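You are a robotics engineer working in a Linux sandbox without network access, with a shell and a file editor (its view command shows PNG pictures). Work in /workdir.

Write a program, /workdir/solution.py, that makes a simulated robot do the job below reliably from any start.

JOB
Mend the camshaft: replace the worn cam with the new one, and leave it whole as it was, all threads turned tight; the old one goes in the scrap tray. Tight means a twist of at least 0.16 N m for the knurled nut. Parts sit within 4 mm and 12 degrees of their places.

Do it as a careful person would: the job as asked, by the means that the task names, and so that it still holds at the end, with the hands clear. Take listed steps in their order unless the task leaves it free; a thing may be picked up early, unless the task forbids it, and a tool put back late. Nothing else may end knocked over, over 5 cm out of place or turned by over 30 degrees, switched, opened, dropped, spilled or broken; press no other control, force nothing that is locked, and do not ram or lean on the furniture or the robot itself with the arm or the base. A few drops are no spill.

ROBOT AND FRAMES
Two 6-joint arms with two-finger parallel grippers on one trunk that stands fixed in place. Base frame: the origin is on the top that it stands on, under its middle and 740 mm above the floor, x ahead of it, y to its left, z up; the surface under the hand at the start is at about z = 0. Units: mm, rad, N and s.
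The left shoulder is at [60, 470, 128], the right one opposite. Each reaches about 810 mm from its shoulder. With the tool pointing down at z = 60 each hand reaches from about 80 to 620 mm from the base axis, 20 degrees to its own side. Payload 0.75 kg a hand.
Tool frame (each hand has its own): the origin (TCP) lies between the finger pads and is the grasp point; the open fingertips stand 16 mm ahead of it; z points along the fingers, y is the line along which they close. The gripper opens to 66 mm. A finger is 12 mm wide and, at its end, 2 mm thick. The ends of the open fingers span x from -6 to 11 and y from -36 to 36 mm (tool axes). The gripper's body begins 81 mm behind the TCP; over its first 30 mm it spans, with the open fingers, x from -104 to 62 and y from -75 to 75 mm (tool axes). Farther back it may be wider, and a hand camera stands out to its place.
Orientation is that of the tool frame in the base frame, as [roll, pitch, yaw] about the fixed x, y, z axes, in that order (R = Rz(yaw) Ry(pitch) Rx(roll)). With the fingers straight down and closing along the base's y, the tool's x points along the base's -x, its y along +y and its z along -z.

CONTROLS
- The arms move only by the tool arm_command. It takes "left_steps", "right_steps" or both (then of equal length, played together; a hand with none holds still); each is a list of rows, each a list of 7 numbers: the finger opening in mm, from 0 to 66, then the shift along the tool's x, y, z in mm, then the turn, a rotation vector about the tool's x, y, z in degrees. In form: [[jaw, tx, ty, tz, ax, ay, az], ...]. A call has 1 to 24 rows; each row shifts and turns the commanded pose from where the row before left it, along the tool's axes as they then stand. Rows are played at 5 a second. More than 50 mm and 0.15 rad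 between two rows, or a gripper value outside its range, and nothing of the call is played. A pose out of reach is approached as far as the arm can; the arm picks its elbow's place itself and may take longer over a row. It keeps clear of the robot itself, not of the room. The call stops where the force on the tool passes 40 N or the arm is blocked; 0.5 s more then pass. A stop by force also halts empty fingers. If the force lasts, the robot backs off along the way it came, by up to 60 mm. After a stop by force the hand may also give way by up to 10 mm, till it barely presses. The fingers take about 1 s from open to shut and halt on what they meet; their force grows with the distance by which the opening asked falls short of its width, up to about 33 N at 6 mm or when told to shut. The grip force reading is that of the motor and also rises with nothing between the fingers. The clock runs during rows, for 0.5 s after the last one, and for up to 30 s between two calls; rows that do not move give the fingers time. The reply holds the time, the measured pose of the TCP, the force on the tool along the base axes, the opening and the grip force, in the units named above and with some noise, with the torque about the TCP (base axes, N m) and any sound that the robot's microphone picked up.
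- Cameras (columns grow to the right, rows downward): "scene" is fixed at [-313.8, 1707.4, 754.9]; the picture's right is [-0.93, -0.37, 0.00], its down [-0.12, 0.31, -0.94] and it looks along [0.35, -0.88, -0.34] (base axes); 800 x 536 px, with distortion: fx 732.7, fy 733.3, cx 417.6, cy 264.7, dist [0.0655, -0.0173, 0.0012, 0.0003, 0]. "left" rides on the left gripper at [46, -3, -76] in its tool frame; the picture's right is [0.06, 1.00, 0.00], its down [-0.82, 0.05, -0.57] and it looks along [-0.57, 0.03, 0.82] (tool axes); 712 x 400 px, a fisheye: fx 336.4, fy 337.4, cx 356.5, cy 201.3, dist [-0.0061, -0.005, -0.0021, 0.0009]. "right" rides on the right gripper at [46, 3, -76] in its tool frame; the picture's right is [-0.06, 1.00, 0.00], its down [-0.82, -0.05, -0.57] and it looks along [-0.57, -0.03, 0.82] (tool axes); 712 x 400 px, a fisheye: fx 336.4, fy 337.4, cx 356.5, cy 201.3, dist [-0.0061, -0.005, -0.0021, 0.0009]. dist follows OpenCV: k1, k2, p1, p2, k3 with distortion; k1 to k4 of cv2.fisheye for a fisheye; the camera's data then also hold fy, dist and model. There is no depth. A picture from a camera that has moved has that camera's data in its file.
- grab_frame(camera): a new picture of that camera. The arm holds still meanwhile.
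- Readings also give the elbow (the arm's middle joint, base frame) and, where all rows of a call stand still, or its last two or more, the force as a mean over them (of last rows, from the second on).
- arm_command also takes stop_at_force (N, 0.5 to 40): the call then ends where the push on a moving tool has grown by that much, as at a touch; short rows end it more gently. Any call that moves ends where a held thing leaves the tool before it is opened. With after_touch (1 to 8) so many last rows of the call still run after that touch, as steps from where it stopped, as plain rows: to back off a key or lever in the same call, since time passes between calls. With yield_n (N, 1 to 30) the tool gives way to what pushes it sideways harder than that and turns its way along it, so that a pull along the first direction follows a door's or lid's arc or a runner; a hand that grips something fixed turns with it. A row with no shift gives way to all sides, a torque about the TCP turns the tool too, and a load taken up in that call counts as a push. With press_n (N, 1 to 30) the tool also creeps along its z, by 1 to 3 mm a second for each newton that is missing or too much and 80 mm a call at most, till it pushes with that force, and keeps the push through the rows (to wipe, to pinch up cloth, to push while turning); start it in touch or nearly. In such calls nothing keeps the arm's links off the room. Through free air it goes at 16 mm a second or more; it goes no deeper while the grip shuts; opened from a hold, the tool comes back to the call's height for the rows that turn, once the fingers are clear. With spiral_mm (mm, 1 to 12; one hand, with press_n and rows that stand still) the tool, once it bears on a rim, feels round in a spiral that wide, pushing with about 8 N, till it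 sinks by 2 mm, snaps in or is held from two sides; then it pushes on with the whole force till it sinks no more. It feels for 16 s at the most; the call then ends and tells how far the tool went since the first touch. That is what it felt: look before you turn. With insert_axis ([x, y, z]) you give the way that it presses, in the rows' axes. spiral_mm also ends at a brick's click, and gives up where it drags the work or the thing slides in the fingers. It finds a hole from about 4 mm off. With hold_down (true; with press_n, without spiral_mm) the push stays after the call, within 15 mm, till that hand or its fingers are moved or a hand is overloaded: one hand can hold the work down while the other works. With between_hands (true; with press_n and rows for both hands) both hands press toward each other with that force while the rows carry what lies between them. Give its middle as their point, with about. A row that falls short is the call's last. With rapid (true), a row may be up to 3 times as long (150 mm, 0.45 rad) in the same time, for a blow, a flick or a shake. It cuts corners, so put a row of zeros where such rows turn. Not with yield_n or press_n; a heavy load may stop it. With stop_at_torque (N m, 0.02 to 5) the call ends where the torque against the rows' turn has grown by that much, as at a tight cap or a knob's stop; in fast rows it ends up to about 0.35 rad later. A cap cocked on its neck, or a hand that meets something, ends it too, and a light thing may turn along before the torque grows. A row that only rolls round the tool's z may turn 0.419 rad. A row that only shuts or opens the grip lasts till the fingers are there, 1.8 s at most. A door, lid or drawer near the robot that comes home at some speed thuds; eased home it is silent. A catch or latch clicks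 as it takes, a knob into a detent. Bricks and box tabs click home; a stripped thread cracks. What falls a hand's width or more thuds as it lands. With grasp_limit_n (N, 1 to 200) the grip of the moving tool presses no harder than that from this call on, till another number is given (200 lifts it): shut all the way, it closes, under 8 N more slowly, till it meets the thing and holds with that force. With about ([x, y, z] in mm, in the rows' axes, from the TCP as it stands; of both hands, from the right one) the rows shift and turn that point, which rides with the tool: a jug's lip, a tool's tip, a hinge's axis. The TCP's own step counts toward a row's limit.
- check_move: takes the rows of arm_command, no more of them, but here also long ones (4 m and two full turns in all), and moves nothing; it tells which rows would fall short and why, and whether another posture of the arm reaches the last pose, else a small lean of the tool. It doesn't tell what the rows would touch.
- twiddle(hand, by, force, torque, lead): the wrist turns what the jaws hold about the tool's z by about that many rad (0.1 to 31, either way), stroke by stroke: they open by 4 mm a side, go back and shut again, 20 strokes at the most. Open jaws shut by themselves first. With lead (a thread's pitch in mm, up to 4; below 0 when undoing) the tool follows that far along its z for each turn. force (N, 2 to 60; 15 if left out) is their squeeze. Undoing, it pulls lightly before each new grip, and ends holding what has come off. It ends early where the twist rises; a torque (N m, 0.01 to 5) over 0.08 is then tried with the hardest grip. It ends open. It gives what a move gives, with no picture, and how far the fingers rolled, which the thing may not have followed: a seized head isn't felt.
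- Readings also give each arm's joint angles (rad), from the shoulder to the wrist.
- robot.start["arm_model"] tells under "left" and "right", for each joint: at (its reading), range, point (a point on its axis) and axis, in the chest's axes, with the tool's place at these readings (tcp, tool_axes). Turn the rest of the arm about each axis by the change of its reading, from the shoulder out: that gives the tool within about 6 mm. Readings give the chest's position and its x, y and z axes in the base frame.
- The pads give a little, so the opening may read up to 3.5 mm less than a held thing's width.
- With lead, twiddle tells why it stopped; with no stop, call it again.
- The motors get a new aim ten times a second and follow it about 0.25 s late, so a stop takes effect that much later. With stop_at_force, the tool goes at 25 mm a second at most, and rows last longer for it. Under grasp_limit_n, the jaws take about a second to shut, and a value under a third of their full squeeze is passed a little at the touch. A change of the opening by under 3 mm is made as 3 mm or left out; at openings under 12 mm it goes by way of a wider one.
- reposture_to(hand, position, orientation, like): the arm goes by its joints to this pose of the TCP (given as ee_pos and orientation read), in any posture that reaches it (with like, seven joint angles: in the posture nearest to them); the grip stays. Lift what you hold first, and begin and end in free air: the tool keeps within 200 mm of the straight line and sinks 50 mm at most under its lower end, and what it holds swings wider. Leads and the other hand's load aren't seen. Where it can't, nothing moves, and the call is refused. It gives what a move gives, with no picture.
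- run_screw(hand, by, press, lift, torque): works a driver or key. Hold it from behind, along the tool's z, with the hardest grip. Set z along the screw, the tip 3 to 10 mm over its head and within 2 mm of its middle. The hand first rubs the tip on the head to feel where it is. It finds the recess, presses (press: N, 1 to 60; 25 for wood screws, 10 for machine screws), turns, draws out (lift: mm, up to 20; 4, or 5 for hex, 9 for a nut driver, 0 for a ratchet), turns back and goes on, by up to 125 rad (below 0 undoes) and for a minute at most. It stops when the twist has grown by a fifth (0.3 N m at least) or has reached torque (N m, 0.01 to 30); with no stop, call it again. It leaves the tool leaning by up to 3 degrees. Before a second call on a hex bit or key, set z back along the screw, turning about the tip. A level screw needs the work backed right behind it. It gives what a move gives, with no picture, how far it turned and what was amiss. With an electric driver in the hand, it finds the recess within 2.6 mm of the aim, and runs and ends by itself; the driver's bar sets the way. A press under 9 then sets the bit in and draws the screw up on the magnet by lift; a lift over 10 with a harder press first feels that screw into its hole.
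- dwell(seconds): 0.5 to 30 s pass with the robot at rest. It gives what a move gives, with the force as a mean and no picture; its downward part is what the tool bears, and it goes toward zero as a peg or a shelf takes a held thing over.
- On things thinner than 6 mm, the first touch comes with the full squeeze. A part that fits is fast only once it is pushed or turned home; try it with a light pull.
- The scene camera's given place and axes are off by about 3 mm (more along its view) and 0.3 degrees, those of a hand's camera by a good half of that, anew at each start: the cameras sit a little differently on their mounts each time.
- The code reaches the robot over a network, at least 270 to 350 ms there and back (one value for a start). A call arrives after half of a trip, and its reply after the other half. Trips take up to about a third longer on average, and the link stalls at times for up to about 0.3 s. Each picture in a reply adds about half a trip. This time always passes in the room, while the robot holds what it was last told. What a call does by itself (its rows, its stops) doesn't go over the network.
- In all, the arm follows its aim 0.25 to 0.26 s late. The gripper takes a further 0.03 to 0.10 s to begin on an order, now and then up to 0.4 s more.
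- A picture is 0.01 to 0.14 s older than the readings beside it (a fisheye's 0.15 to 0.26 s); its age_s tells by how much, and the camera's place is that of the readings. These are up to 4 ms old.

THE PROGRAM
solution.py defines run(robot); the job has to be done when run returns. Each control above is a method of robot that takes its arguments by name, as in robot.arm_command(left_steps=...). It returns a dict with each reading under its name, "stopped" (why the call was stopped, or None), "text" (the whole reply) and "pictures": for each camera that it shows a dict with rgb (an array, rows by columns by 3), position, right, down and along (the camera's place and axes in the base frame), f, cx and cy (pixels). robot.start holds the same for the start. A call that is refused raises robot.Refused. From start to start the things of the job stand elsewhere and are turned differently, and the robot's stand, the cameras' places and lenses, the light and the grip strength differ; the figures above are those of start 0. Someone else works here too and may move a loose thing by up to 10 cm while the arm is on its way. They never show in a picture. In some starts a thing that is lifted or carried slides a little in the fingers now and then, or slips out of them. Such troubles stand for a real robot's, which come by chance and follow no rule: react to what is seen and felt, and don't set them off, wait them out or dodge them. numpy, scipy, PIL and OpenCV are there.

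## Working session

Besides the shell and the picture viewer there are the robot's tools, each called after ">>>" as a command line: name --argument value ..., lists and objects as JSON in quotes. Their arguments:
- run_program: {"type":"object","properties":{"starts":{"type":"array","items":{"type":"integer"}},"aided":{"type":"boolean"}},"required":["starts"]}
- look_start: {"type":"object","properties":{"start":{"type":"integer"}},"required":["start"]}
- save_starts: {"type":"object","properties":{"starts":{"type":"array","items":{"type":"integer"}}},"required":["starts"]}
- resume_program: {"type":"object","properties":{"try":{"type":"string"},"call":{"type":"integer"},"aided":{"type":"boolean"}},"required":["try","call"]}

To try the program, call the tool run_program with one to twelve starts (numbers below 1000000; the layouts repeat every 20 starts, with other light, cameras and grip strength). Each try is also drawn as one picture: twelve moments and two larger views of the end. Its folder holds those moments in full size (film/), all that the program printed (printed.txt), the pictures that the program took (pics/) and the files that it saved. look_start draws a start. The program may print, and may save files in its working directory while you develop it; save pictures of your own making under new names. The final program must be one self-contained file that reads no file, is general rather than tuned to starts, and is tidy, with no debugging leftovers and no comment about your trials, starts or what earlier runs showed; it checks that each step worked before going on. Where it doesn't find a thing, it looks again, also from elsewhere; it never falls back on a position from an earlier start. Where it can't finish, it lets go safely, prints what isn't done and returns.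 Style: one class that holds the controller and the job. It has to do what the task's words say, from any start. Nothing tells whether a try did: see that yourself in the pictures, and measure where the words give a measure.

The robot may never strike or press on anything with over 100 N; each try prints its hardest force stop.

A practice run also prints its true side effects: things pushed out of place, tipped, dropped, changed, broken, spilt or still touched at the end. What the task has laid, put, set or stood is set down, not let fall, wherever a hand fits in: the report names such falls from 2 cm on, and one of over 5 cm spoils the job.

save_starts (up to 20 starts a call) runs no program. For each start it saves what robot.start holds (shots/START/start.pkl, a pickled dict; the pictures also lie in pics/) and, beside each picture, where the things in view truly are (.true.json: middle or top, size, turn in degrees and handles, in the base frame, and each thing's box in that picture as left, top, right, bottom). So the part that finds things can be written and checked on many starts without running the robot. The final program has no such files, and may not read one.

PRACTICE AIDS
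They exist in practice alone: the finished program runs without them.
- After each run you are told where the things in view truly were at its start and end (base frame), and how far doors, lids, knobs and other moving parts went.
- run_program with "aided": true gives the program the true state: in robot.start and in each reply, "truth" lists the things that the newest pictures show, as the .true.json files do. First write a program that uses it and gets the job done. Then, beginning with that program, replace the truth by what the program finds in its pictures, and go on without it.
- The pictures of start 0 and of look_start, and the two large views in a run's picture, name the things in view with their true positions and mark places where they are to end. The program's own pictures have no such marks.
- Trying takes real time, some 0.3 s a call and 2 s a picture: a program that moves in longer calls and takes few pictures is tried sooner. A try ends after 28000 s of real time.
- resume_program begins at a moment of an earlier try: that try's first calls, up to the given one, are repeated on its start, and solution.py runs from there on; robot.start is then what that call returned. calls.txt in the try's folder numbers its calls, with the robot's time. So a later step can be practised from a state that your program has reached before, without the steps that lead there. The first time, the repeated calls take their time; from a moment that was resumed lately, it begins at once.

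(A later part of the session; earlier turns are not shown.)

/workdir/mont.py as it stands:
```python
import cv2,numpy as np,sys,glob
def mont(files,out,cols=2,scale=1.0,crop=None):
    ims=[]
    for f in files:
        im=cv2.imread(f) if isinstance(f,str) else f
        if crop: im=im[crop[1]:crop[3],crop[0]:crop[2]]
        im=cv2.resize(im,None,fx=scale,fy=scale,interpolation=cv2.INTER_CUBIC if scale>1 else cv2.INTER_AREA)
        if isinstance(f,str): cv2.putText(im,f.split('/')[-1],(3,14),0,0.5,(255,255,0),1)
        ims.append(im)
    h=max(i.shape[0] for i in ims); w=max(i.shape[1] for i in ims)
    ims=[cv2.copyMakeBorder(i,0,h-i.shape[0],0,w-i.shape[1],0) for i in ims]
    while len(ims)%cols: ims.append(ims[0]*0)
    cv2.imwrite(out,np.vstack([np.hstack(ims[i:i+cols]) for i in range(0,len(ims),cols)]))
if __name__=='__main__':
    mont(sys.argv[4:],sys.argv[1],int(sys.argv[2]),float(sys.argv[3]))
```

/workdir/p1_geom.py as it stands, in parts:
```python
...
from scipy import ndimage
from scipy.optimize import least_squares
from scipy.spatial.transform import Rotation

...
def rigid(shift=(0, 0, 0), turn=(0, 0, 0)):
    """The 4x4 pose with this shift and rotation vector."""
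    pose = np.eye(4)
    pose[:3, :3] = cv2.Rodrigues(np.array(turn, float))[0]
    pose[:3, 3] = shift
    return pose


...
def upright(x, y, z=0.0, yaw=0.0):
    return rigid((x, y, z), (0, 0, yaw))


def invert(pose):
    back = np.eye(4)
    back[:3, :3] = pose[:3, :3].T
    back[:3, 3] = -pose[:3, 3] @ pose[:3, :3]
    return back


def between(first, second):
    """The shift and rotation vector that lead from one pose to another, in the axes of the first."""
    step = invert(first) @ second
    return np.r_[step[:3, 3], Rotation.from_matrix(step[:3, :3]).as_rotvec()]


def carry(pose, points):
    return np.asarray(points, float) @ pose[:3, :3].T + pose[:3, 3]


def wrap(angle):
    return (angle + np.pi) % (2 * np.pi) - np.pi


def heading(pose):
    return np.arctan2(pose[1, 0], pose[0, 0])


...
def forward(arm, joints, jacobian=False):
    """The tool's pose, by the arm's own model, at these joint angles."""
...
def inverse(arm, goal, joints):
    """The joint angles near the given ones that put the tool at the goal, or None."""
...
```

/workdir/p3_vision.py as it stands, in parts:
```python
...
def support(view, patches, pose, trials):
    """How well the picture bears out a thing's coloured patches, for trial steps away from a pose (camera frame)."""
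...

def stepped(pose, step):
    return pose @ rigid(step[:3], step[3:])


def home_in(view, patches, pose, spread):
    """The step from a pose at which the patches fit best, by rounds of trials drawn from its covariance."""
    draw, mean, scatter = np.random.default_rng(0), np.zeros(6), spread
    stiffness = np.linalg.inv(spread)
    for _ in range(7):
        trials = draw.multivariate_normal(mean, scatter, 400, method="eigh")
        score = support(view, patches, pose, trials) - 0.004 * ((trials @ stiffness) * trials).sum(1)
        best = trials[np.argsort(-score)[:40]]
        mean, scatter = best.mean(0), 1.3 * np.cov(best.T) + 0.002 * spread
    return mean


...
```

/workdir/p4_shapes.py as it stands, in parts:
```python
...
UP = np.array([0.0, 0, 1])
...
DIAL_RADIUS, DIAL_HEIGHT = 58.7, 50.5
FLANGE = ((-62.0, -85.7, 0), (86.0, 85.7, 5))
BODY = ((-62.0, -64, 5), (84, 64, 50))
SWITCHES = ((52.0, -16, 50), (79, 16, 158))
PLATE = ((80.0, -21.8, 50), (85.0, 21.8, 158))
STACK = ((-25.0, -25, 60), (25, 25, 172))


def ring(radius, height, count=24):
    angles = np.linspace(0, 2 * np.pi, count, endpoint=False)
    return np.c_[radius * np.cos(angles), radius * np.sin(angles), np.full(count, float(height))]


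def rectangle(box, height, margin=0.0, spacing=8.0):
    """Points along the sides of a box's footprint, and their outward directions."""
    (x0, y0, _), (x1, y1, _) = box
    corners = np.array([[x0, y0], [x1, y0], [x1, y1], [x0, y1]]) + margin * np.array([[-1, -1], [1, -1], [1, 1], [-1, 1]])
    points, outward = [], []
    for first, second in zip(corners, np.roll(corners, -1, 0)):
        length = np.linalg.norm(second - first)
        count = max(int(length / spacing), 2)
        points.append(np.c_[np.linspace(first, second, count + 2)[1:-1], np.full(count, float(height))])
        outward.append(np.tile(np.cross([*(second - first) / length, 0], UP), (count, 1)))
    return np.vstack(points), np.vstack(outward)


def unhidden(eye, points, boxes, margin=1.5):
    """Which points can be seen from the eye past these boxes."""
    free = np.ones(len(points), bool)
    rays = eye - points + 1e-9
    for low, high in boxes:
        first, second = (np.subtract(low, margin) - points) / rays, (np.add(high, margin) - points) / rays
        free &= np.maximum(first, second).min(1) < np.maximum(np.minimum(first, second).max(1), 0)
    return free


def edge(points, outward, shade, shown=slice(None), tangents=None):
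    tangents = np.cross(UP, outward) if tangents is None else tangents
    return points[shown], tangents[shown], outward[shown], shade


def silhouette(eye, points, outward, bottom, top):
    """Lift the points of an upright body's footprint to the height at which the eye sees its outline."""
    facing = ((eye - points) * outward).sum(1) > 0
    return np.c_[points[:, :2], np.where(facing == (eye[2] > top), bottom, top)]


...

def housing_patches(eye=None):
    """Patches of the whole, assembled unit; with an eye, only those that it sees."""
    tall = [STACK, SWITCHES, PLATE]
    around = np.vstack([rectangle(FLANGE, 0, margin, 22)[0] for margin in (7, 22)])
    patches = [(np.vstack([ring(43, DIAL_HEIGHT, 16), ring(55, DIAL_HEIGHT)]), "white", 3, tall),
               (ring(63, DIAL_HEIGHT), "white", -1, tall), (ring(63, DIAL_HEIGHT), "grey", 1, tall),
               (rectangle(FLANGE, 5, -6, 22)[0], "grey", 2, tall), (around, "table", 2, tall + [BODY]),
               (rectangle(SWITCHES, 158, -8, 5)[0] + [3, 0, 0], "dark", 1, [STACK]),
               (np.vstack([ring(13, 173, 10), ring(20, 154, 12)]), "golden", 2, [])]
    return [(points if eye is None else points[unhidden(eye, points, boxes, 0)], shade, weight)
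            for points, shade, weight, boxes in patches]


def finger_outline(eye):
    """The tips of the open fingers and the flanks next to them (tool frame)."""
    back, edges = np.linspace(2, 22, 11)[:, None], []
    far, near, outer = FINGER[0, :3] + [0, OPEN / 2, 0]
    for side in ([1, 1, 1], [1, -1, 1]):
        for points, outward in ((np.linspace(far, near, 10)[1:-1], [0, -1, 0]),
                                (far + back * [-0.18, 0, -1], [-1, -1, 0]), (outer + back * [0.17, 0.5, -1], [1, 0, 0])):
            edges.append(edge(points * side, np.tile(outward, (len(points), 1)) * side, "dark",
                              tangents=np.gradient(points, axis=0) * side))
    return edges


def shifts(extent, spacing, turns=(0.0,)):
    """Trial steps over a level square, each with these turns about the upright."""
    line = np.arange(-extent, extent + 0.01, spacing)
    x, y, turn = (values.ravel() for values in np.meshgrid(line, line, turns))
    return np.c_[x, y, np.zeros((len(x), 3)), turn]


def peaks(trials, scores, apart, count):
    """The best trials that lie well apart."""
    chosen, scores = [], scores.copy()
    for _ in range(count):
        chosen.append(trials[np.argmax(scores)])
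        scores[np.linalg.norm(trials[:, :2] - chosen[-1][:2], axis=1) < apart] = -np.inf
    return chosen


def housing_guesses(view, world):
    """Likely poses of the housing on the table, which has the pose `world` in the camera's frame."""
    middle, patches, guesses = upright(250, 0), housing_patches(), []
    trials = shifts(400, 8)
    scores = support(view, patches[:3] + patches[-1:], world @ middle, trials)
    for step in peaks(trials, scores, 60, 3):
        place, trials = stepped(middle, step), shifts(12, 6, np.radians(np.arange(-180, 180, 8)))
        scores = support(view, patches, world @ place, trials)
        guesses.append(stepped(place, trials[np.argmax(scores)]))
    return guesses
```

```bash
cd /workdir; cat > p2_arms.py <<'E'
# ---------------------------------------------------------------- the arms

# How far each joint trails its command: by friction, by weight, and over how short a way back the friction turns round.
FRICTION = np.array([2.0, 12.0, 4.0, 2.5, 3.0, 4.0]) * 1e-3
SAG = np.array([0.0, -12.0, -7.0, 0.0, 1.0, 0.0]) * 1e-3
REVERSAL = np.array([1.5, 3.0, 6.0, 4.0, 6.0, 5.0]) * 1e-3
# What is unknown about an arm: its joint zeros, its camera's mount, its foot, and where it sees the housing.
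ZEROS, MOUNT, FOOT, HOUSING = slice(0, 6), slice(6, 12), slice(12, 15), slice(15, 18)
SPREAD = np.r_[[0.015] * 3, [0.04] * 3, [1.5] * 3, [0.004] * 3, [3.0] * 3, 15, 15, 0.15]
# What those errors leave unexplained in a sighting.
PLAY = np.diag([0.25] * 3 + [0.002] * 3) ** 2


def base_pose(arm, errors=None):
    """The robot's base in the housing's frame, which is the frame of all true poses."""
    errors = arm.errors if errors is None else errors
    x, y, yaw = errors[HOUSING]
    return invert(upright(x, y, 0, yaw)) @ rigid(errors[FOOT])


def tool_pose(arm, joints, errors=None):
    """Where the tool truly is at these joint readings."""
    errors = arm.errors if errors is None else errors
    return base_pose(arm, errors) @ forward(arm, joints + errors[ZEROS])


def mount_pose(arm, errors):
    return stepped(arm.mount, errors[MOUNT])


def camera_pose(arm, joints, errors=None):
    errors = arm.errors if errors is None else errors
    return tool_pose(arm, joints, errors) @ mount_pose(arm, errors)


def outward(arm, points):
    """The level way from the arm's shoulder to a point, or to each of several."""
    return np.asarray(points)[..., :2] - carry(base_pose(arm), arm.shoulder)[:2]


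def bearing(arm, point):
    return np.arctan2(*outward(arm, point)[::-1])


def joints_for(arm, goal, near=None):
    """The joint readings at which the tool truly is at the goal, or None if that is out of easy reach."""
    goal = invert(base_pose(arm)) @ goal
    if near is None:
        out = goal[:2, 3] - arm.shoulder[:2]
        near = np.array([np.arctan2(out[1], out[0]) * arm.axes[0, 2], 0.2, 1.4, 0, np.pi - 1.6, 0])
        near[5] = between(forward(arm, near), goal)[5] * arm.axes[5] @ arm.tool[:3, 2]
    joints = inverse(arm, goal, near)
    if joints is None:
        return None
    joints -= arm.errors[ZEROS]
    return joints if ((joints > arm.limits[:, 0]) & (joints < arm.limits[:, 1])).all() else None


def reaching(arm, goal, most_lean=0.6):
    """Joint readings for the tool at the goal, leaning outward no more than it has to; None if it can't."""
    across = bearing(arm, goal[:3, 3]) - np.pi / 2
    for lean in np.arange(0, most_lean + 0.01, 0.05):
        leaning = rigid(turn=(lean * np.cos(across), lean * np.sin(across), 0)) @ goal
        leaning[:3, 3] = goal[:3, 3]
        joints = joints_for(arm, leaning)
        if joints is not None:
            return joints
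    return None


def eased(rows):
    """Shares of a way, one a row, that start and end gently and otherwise keep the pace of so many rows."""
    weights = np.r_[0.5, np.ones(max(int(np.ceil(rows - 1.3)), 0)), 0.55, 0.25]
    return np.cumsum(weights) / weights.sum()


def assume_housing(arm, x, y, yaw):
    """Start the arm's estimate of where the housing stands in the base frame."""
    arm.prior[HOUSING] = arm.errors[HOUSING] = x, y, yaw


def linearised(predict, errors):
    """The pose that `predict` gives for an arm's errors, and how it moves with each of them."""
    pose = predict(errors)
    return pose, np.transpose([between(pose, predict(errors + nudge)) / nudge.sum() for nudge in np.diag(SPREAD * 1e-4)])


def expect(arm, predict):
    """The pose that `predict` gives for the arm's errors as they are known, and its covariance."""
    pose, slopes = linearised(predict, arm.errors)
    return pose, slopes @ arm.covariance @ slopes.T + PLAY


def calibrate(arm, predict, fit):
    """Take in one more sighting and estimate the arm's errors anew from all of them."""
    doubt = np.linalg.inv(fit.knowledge + np.linalg.inv(PLAY) * 1e-6) + PLAY
    arm.sightings.append((predict, fit.pose, np.linalg.inv(doubt)))
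    for turn in range(3):
        knowledge, pull = np.diag(SPREAD ** -2.0), (arm.prior - arm.errors) / SPREAD ** 2
        for predict, seen, weight in arm.sightings:
            pose, slopes = linearised(predict, arm.errors)
            miss = between(pose, seen)
            trust = 1 / max(1.0, np.sqrt(miss @ weight @ miss) / 4) if turn else 1.0
            knowledge += trust * slopes.T @ weight @ slopes
            pull += trust * slopes.T @ weight @ miss
        arm.covariance = np.linalg.inv(knowledge)
        arm.errors = arm.errors + arm.covariance @ pull
E
python3 - <<'E'
s=open('/workdir/p3_vision.py').read()
st='''def stepped(pose, step):
    return pose @ rigid(step[:3], step[3:])


'''
s=s.replace(st,'')
s=s.replace('''def home_in(''','''def shifts(extent, spacing, turns=(0.0,)):
    """Trial steps over a level square, each with these turns about the upright."""
    line = np.arange(-extent, extent + 0.01, spacing)
    x, y, turn = (values.ravel() for values in np.meshgrid(line, line, turns))
    return np.c_[x, y, np.zeros((len(x), 3)), turn]


def guesses(view, world, thing, middle, extent, count=3):
    """The likeliest poses of a thing that stands level within `extent` of a pose, with their scores, the best first.

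    `world` is the frame of that pose as seen from the camera.
    """
    round_patches, turned_patches = thing.patches(None)
    spacing = thing.radius / 6
    trials, found = shifts(extent, spacing), []
    scores = support(view, round_patches, world @ middle, trials) - 3e-4 * np.hypot(*trials[:, :2].T)
    for _ in range(count):
        step = trials[np.argmax(scores)]
        scores[np.hypot(*(trials - step)[:, :2].T) < thing.radius] = -np.inf
        place, near = stepped(middle, step), shifts(spacing, spacing / 2, thing.turns)
        fits = support(view, round_patches + turned_patches, world @ place, near)
        found.append((fits.max(), stepped(place, near[np.argmax(fits)])))
    return found


def home_in(''')
open('/workdir/p3_vision.py','w').write(s)
s=open('/workdir/p1_geom.py').read()
s=s.replace("def carry(",st+"def carry(").replace("from scipy.optimize import least_squares\n","")
s=s.replace("def wrap(",'''def raised(pose, height):
    return rigid((0, 0, height)) @ pose


def levelled(pose):
    return upright(*pose[:3, 3], heading(pose))


def wrap(''')
open('/workdir/p1_geom.py','w').write(s)
s=open('/workdir/p4_shapes.py').read()
s=s[:s.index("def shifts")]
a=s.index("def housing_patches"); b=s.index("def finger_outline")
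s=s[:a]+'''def housing_patches(eye):
    """Coloured patches of the assembled unit: those that are round about the shaft, and the others."""
    tall = [STACK, SWITCHES, PLATE]
    around = np.vstack([rectangle(FLANGE, 0, margin, 22)[0] for margin in (7, 22)])
    column = np.vstack([rectangle(SWITCHES, height, -8, 6)[0] + [3, 0, 0] for height in (110, 158)])
    patches = [(np.vstack([ring(43, DIAL_HEIGHT, 16), ring(55, DIAL_HEIGHT)]), "white", 3, tall),
               (ring(63, DIAL_HEIGHT), "white", -1, tall), (ring(63, DIAL_HEIGHT), "grey", 1, tall),
               (np.vstack([ring(13, 173, 10), ring(20, 154, 12)]), "golden", 2, []),
               (rectangle(FLANGE, 5, -6, 22)[0], "grey", 2, tall), (around, "table", 2, tall + [BODY]),
               (column, "dark", 1, [STACK])]
    patches = [(points if eye is None else points[unhidden(eye, points, boxes, 0)], shade, weight)
               for points, shade, weight, boxes in patches]
    return patches[:4], patches[4:]


def tray_patches(eye):
    inside, around = rectangle(TRAY, 18, -10, 14)[0], rectangle(TRAY, 18, 20, 14)[0]
    return ([(np.vstack([ring(20, 18, 6), ring(45, 18, 14)]), "steel", 2), (ring(105, 18), "table", 1)],
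            [(inside, "steel", 2), (inside, "dark", 1), (around, "table", 2)])


def tray_outline(eye):
    rim, out = rectangle(TRAY, 0, spacing=6)
    straight = np.minimum(*(np.subtract(TRAY[1][:2], abs(rim[:, :2]))).T) + np.max(np.subtract(TRAY[1][:2], abs(rim[:, :2])), 1) > 12
    return [edge(silhouette(eye, rim, out, 0, TRAY[1][2]), out, "steel", straight)]


def make_part(name, shade, radius, height, neck=0.0):
    """A part of the stack. Its frame lies in the middle of its underside; a cam's x points to its lobe."""
    lobed = radius == CAM_RADIUS
    rim, out = ring(radius, 0, 72), ring(1, 0, 72)
    marks, mark_out = np.zeros((0, 3)), np.zeros((0, 3))
    if lobed:
        base_circle = abs(np.arctan2(out[:, 1], out[:, 0])) > 0.62
        rim, out = rim[base_circle], out[base_circle]
        for side in (-1, 1):
            for first, second, count in (((31, 0), (29.8, 8.5), 4), ((29.8, 8.5), (19.3, 12.5), 4)):
                points, normals = stretch(first, second, count, side)
                rim, out = np.vstack([rim, points]), np.vstack([out, normals])
            points, normals = stretch((29, 0), (14, 5), 7, side)
            marks, mark_out = np.vstack([marks, points + height * UP]), np.vstack([mark_out, -normals])

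    def outline(eye):
        return [edge(silhouette(eye, rim, out, neck, height), out, shade), edge(marks, mark_out, shade)]

    def patches(eye):
        face = np.vstack([ring(radius - 3, height, 20), ring(min(radius - 5, 12), height, 10)])
        around = ring(radius + (11 if lobed else 7), height / 2)
        if eye is not None:
            around = silhouette(eye, rim + 3 * out, out, neck, height)[::2]
        lobe = np.array([[x, y, height] for x in (24, 26.5) for y in (-7.5, -5, 5, 7.5)], float)
        mark = np.array([[16, -2, height], [16, 2, height], [19, 0, height], [22, 0, height]], float)
        return [(face, shade, 2), (around, shade, -2)], [(lobe, shade, 1), (mark, shade, -1)] if lobed else []

    return Record(name=name, shade=shade, radius=radius, height=height, neck=neck, lobed=lobed, outline=outline,
                  patches=patches, turns=np.radians(np.arange(0, 360, 6)) if lobed else (0.0,), place=None, seat=None)


'''+s[b:]
s=s.replace("def unhidden(",'''def stretch(first, second, count, side):
    """Points inside a level line and their normals to its right; mirrored in y if side is -1."""
    points = np.c_[np.linspace(first, second, count + 2)[1:-1], np.zeros(count)]
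    normal = np.cross(points[1] - points[0], UP)
    return points * [1, side, 1], np.tile(normal / np.linalg.norm(normal) * [1, side, 1], (count, 1))


def unhidden(''')
a=s.index("    points, outward = [], []\n"); b=s.index("def stretch")
s=s[:a]+'''    sides = [stretch(first, second, max(int(np.linalg.norm(second - first) / spacing), 2), 1)
             for first, second in zip(corners, np.roll(corners, -1, 0))]
    return np.vstack([points for points, _ in sides]) + height * UP, np.vstack([normals for _, normals in sides])


'''+s[b:]
s=s.replace("STACK = ((-25.0, -25, 60), (25, 25, 172))\n","""STACK = ((-25.0, -25, 60), (25, 25, 172))
TRAY = ((-65.0, -55, 0), (65, 55, 35))
CAM_RADIUS, CAM_HEIGHT, SPACER_HEIGHT = 23.0, 11.0, 10.0
HEX_TOP, NUT_SEAT, NUT_START, STUD_TOP, PITCH = 156.0, 156.0, 164.0, 171.4, 1.25
""")
open('/workdir/p4_shapes.py','w').write(s.rstrip()+'\n')
E
sed -n 1,200p p5_ctrl.py | head -5; python3 mont.py v/a.jpg 3 0.75 $(ls runs/005_start0/pics/*left.png | tail -n +2 | head -6) $(ls runs/007_start0/pics/*left.png | tail -n +3 | head -3)
```

```text
class Stuck(Exception):
    pass


class CamshaftRepair:
```

View /workdir/v/a.jpg

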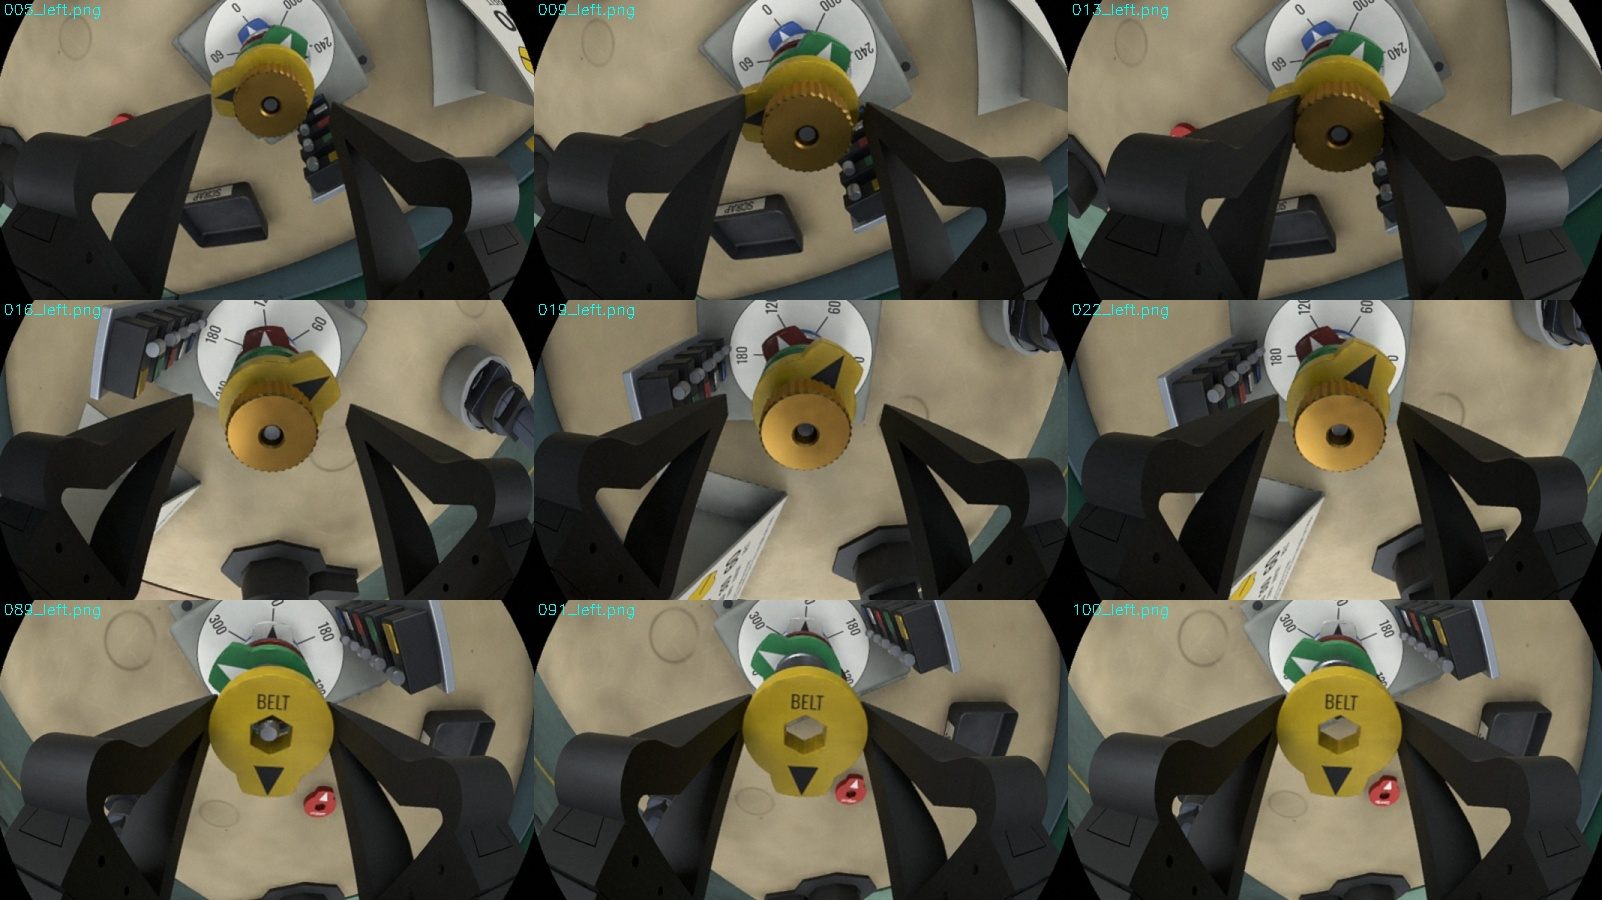

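```bash
cd /workdir && ls && cat build.py && cat p1_geom.py p2_arms.py
```

```text
build.py
core.py
dbg.py
harness.py
lay.py
layouts.pkl
mont.py
old
p1_geom.py
p2_arms.py
p3_vision.py
p4_shapes.py
p5_ctrl.py
p6_see.py
pics
runs
shots
solution.py
start0
t.py
v
import glob
out=''
for f in sorted(glob.glob('/workdir/p[0-9]_*.py')):
    t=open(f).read().strip('\n'); out+=('' if not out else '\n\n' if t.startswith(' ') else '\n\n\n')+t
open('/workdir/core.py','w').write(out+'\n')
from types import SimpleNamespace as Record

import cv2
import numpy as np
from scipy import ndimage
from scipy.spatial.transform import Rotation

OPEN = 66.0
TIP = 16.0


# ---------------------------------------------------------------- geometry

def rigid(shift=(0, 0, 0), turn=(0, 0, 0)):
    """The 4x4 pose with this shift and rotation vector."""
    pose = np.eye(4)
    pose[:3, :3] = cv2.Rodrigues(np.array(turn, float))[0]
    pose[:3, 3] = shift
    return pose


def framed(origin, axes):
    """The 4x4 pose with this origin and these three axes."""
    return rigid(origin, Rotation.from_matrix(np.transpose(axes)).as_rotvec())


def upright(x, y, z=0.0, yaw=0.0):
    return rigid((x, y, z), (0, 0, yaw))


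def invert(pose):
    back = np.eye(4)
    back[:3, :3] = pose[:3, :3].T
    back[:3, 3] = -pose[:3, 3] @ pose[:3, :3]
    return back


def between(first, second):
    """The shift and rotation vector that lead from one pose to another, in the axes of the first."""
    step = invert(first) @ second
    return np.r_[step[:3, 3], Rotation.from_matrix(step[:3, :3]).as_rotvec()]


def stepped(pose, step):
    return pose @ rigid(step[:3], step[3:])


def carry(pose, points):
    return np.asarray(points, float) @ pose[:3, :3].T + pose[:3, 3]


def raised(pose, height):
    return rigid((0, 0, height)) @ pose


def levelled(pose):
    return upright(*pose[:3, 3], heading(pose))


def wrap(angle):
    return (angle + np.pi) % (2 * np.pi) - np.pi


def heading(pose):
    return np.arctan2(pose[1, 0], pose[0, 0])


def pointing_down(point, yaw):
    """The tool at this point, fingers straight down, its camera looking toward the given direction."""
    return upright(*point, yaw) @ np.diag([-1.0, 1, -1, 1])


def forward(arm, joints, jacobian=False):
    """The tool's pose, by the arm's own model, at these joint angles."""
    pose, lines = np.eye(4), []
    for axis, point, angle in zip(arm.axes, arm.points, joints - arm.rest):
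        lines.append((pose[:3, :3] @ axis, carry(pose, point)))
        step = rigid(turn=axis * angle)
        step[:3, 3] = point - step[:3, :3] @ point
        pose = pose @ step
    pose = pose @ arm.tool
    if not jacobian:
        return pose
    axes, points = np.array(lines).transpose(1, 0, 2)
    return pose, np.c_[np.cross(axes, pose[:3, 3] - points), axes].T


def inverse(arm, goal, joints):
    """The joint angles near the given ones that put the tool at the goal, or None."""
    joints = np.array(joints, float)
    for _ in range(40):
        pose, jacobian = forward(arm, joints, True)
        miss = (between(pose, goal).reshape(2, 3) @ pose[:3, :3].T).ravel()
        if np.abs(miss[:3]).max() < 0.01 and np.abs(miss[3:]).max() < 1e-4:
            return joints
        step = np.linalg.lstsq(jacobian, miss, rcond=None)[0]
        joints += step * min(1.0, 0.4 / np.abs(step).max())
    return None


# ---------------------------------------------------------------- the arms

# How far each joint trails its command: by friction, by weight, and over how short a way back the friction turns round.
FRICTION = np.array([2.0, 12.0, 4.0, 2.5, 3.0, 4.0]) * 1e-3
SAG = np.array([0.0, -12.0, -7.0, 0.0, 1.0, 0.0]) * 1e-3
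REVERSAL = np.array([1.5, 3.0, 6.0, 4.0, 6.0, 5.0]) * 1e-3
# What is unknown about an arm: its joint zeros, its camera's mount, its foot, and where it sees the housing.
ZEROS, MOUNT, FOOT, HOUSING = slice(0, 6), slice(6, 12), slice(12, 15), slice(15, 18)
SPREAD = np.r_[[0.015] * 3, [0.04] * 3, [1.5] * 3, [0.004] * 3, [3.0] * 3, 15, 15, 0.15]
# What those errors leave unexplained in a sighting.
PLAY = np.diag([0.25] * 3 + [0.002] * 3) ** 2


def base_pose(arm, errors=None):
    """The robot's base in the housing's frame, which is the frame of all true poses."""
    errors = arm.errors if errors is None else errors
    x, y, yaw = errors[HOUSING]
    return invert(upright(x, y, 0, yaw)) @ rigid(errors[FOOT])


def tool_pose(arm, joints, errors=None):
    """Where the tool truly is at these joint readings."""
    errors = arm.errors if errors is None else errors
    return base_pose(arm, errors) @ forward(arm, joints + errors[ZEROS])


def mount_pose(arm, errors):
    return stepped(arm.mount, errors[MOUNT])


def camera_pose(arm, joints, errors=None):
    errors = arm.errors if errors is None else errors
    return tool_pose(arm, joints, errors) @ mount_pose(arm, errors)


def outward(arm, points):
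    """The level way from the arm's shoulder to a point, or to each of several."""
    return np.asarray(points)[..., :2] - carry(base_pose(arm), arm.shoulder)[:2]


def bearing(arm, point):
    return np.arctan2(*outward(arm, point)[::-1])


def joints_for(arm, goal, near=None):
    """The joint readings at which the tool truly is at the goal, or None if that is out of easy reach."""
    goal = invert(base_pose(arm)) @ goal
    if near is None:
        out = goal[:2, 3] - arm.shoulder[:2]
        near = np.array([np.arctan2(out[1], out[0]) * arm.axes[0, 2], 0.2, 1.4, 0, np.pi - 1.6, 0])
        near[5] = between(forward(arm, near), goal)[5] * arm.axes[5] @ arm.tool[:3, 2]
    joints = inverse(arm, goal, near)
    if joints is None:
        return None
    joints -= arm.errors[ZEROS]
    return joints if ((joints > arm.limits[:, 0]) & (joints < arm.limits[:, 1])).all() else None


def reaching(arm, goal, most_lean=0.6):
    """Joint readings for the tool at the goal, leaning outward no more than it has to; None if it can't."""
    across = bearing(arm, goal[:3, 3]) - np.pi / 2
    for lean in np.arange(0, most_lean + 0.01, 0.05):
        leaning = rigid(turn=(lean * np.cos(across), lean * np.sin(across), 0)) @ goal
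        leaning[:3, 3] = goal[:3, 3]
        joints = joints_for(arm, leaning)
        if joints is not None:
            return joints
    return None


def eased(rows):
    """Shares of a way, one a row, that start and end gently and otherwise keep the pace of so many rows."""
    weights = np.r_[0.5, np.ones(max(int(np.ceil(rows - 1.3)), 0)), 0.55, 0.25]
    return np.cumsum(weights) / weights.sum()


def assume_housing(arm, x, y, yaw):
    """Start the arm's estimate of where the housing stands in the base frame."""
    arm.prior[HOUSING] = arm.errors[HOUSING] = x, y, yaw


def linearised(predict, errors):
    """The pose that `predict` gives for an arm's errors, and how it moves with each of them."""
    pose = predict(errors)
    return pose, np.transpose([between(pose, predict(errors + nudge)) / nudge.sum() for nudge in np.diag(SPREAD * 1e-4)])


def expect(arm, predict):
    """The pose that `predict` gives for the arm's errors as they are known, and its covariance."""
    pose, slopes = linearised(predict, arm.errors)
    return pose, slopes @ arm.covariance @ slopes.T + PLAY


def calibrate(arm, predict, fit):
    """Take in one more sighting and estimate the arm's errors anew from all of them."""
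    doubt = np.linalg.inv(fit.knowledge + np.linalg.inv(PLAY) * 1e-6) + PLAY
    arm.sightings.append((predict, fit.pose, np.linalg.inv(doubt)))
    for turn in range(3):
        knowledge, pull = np.diag(SPREAD ** -2.0), (arm.prior - arm.errors) / SPREAD ** 2
        for predict, seen, weight in arm.sightings:
            pose, slopes = linearised(predict, arm.errors)
            miss = between(pose, seen)
            trust = 1 / max(1.0, np.sqrt(miss @ weight @ miss) / 4) if turn else 1.0
            knowledge += trust * slopes.T @ weight @ slopes
            pull += trust * slopes.T @ weight @ miss
        arm.covariance = np.linalg.inv(knowledge)
        arm.errors = arm.errors + arm.covariance @ pull
```

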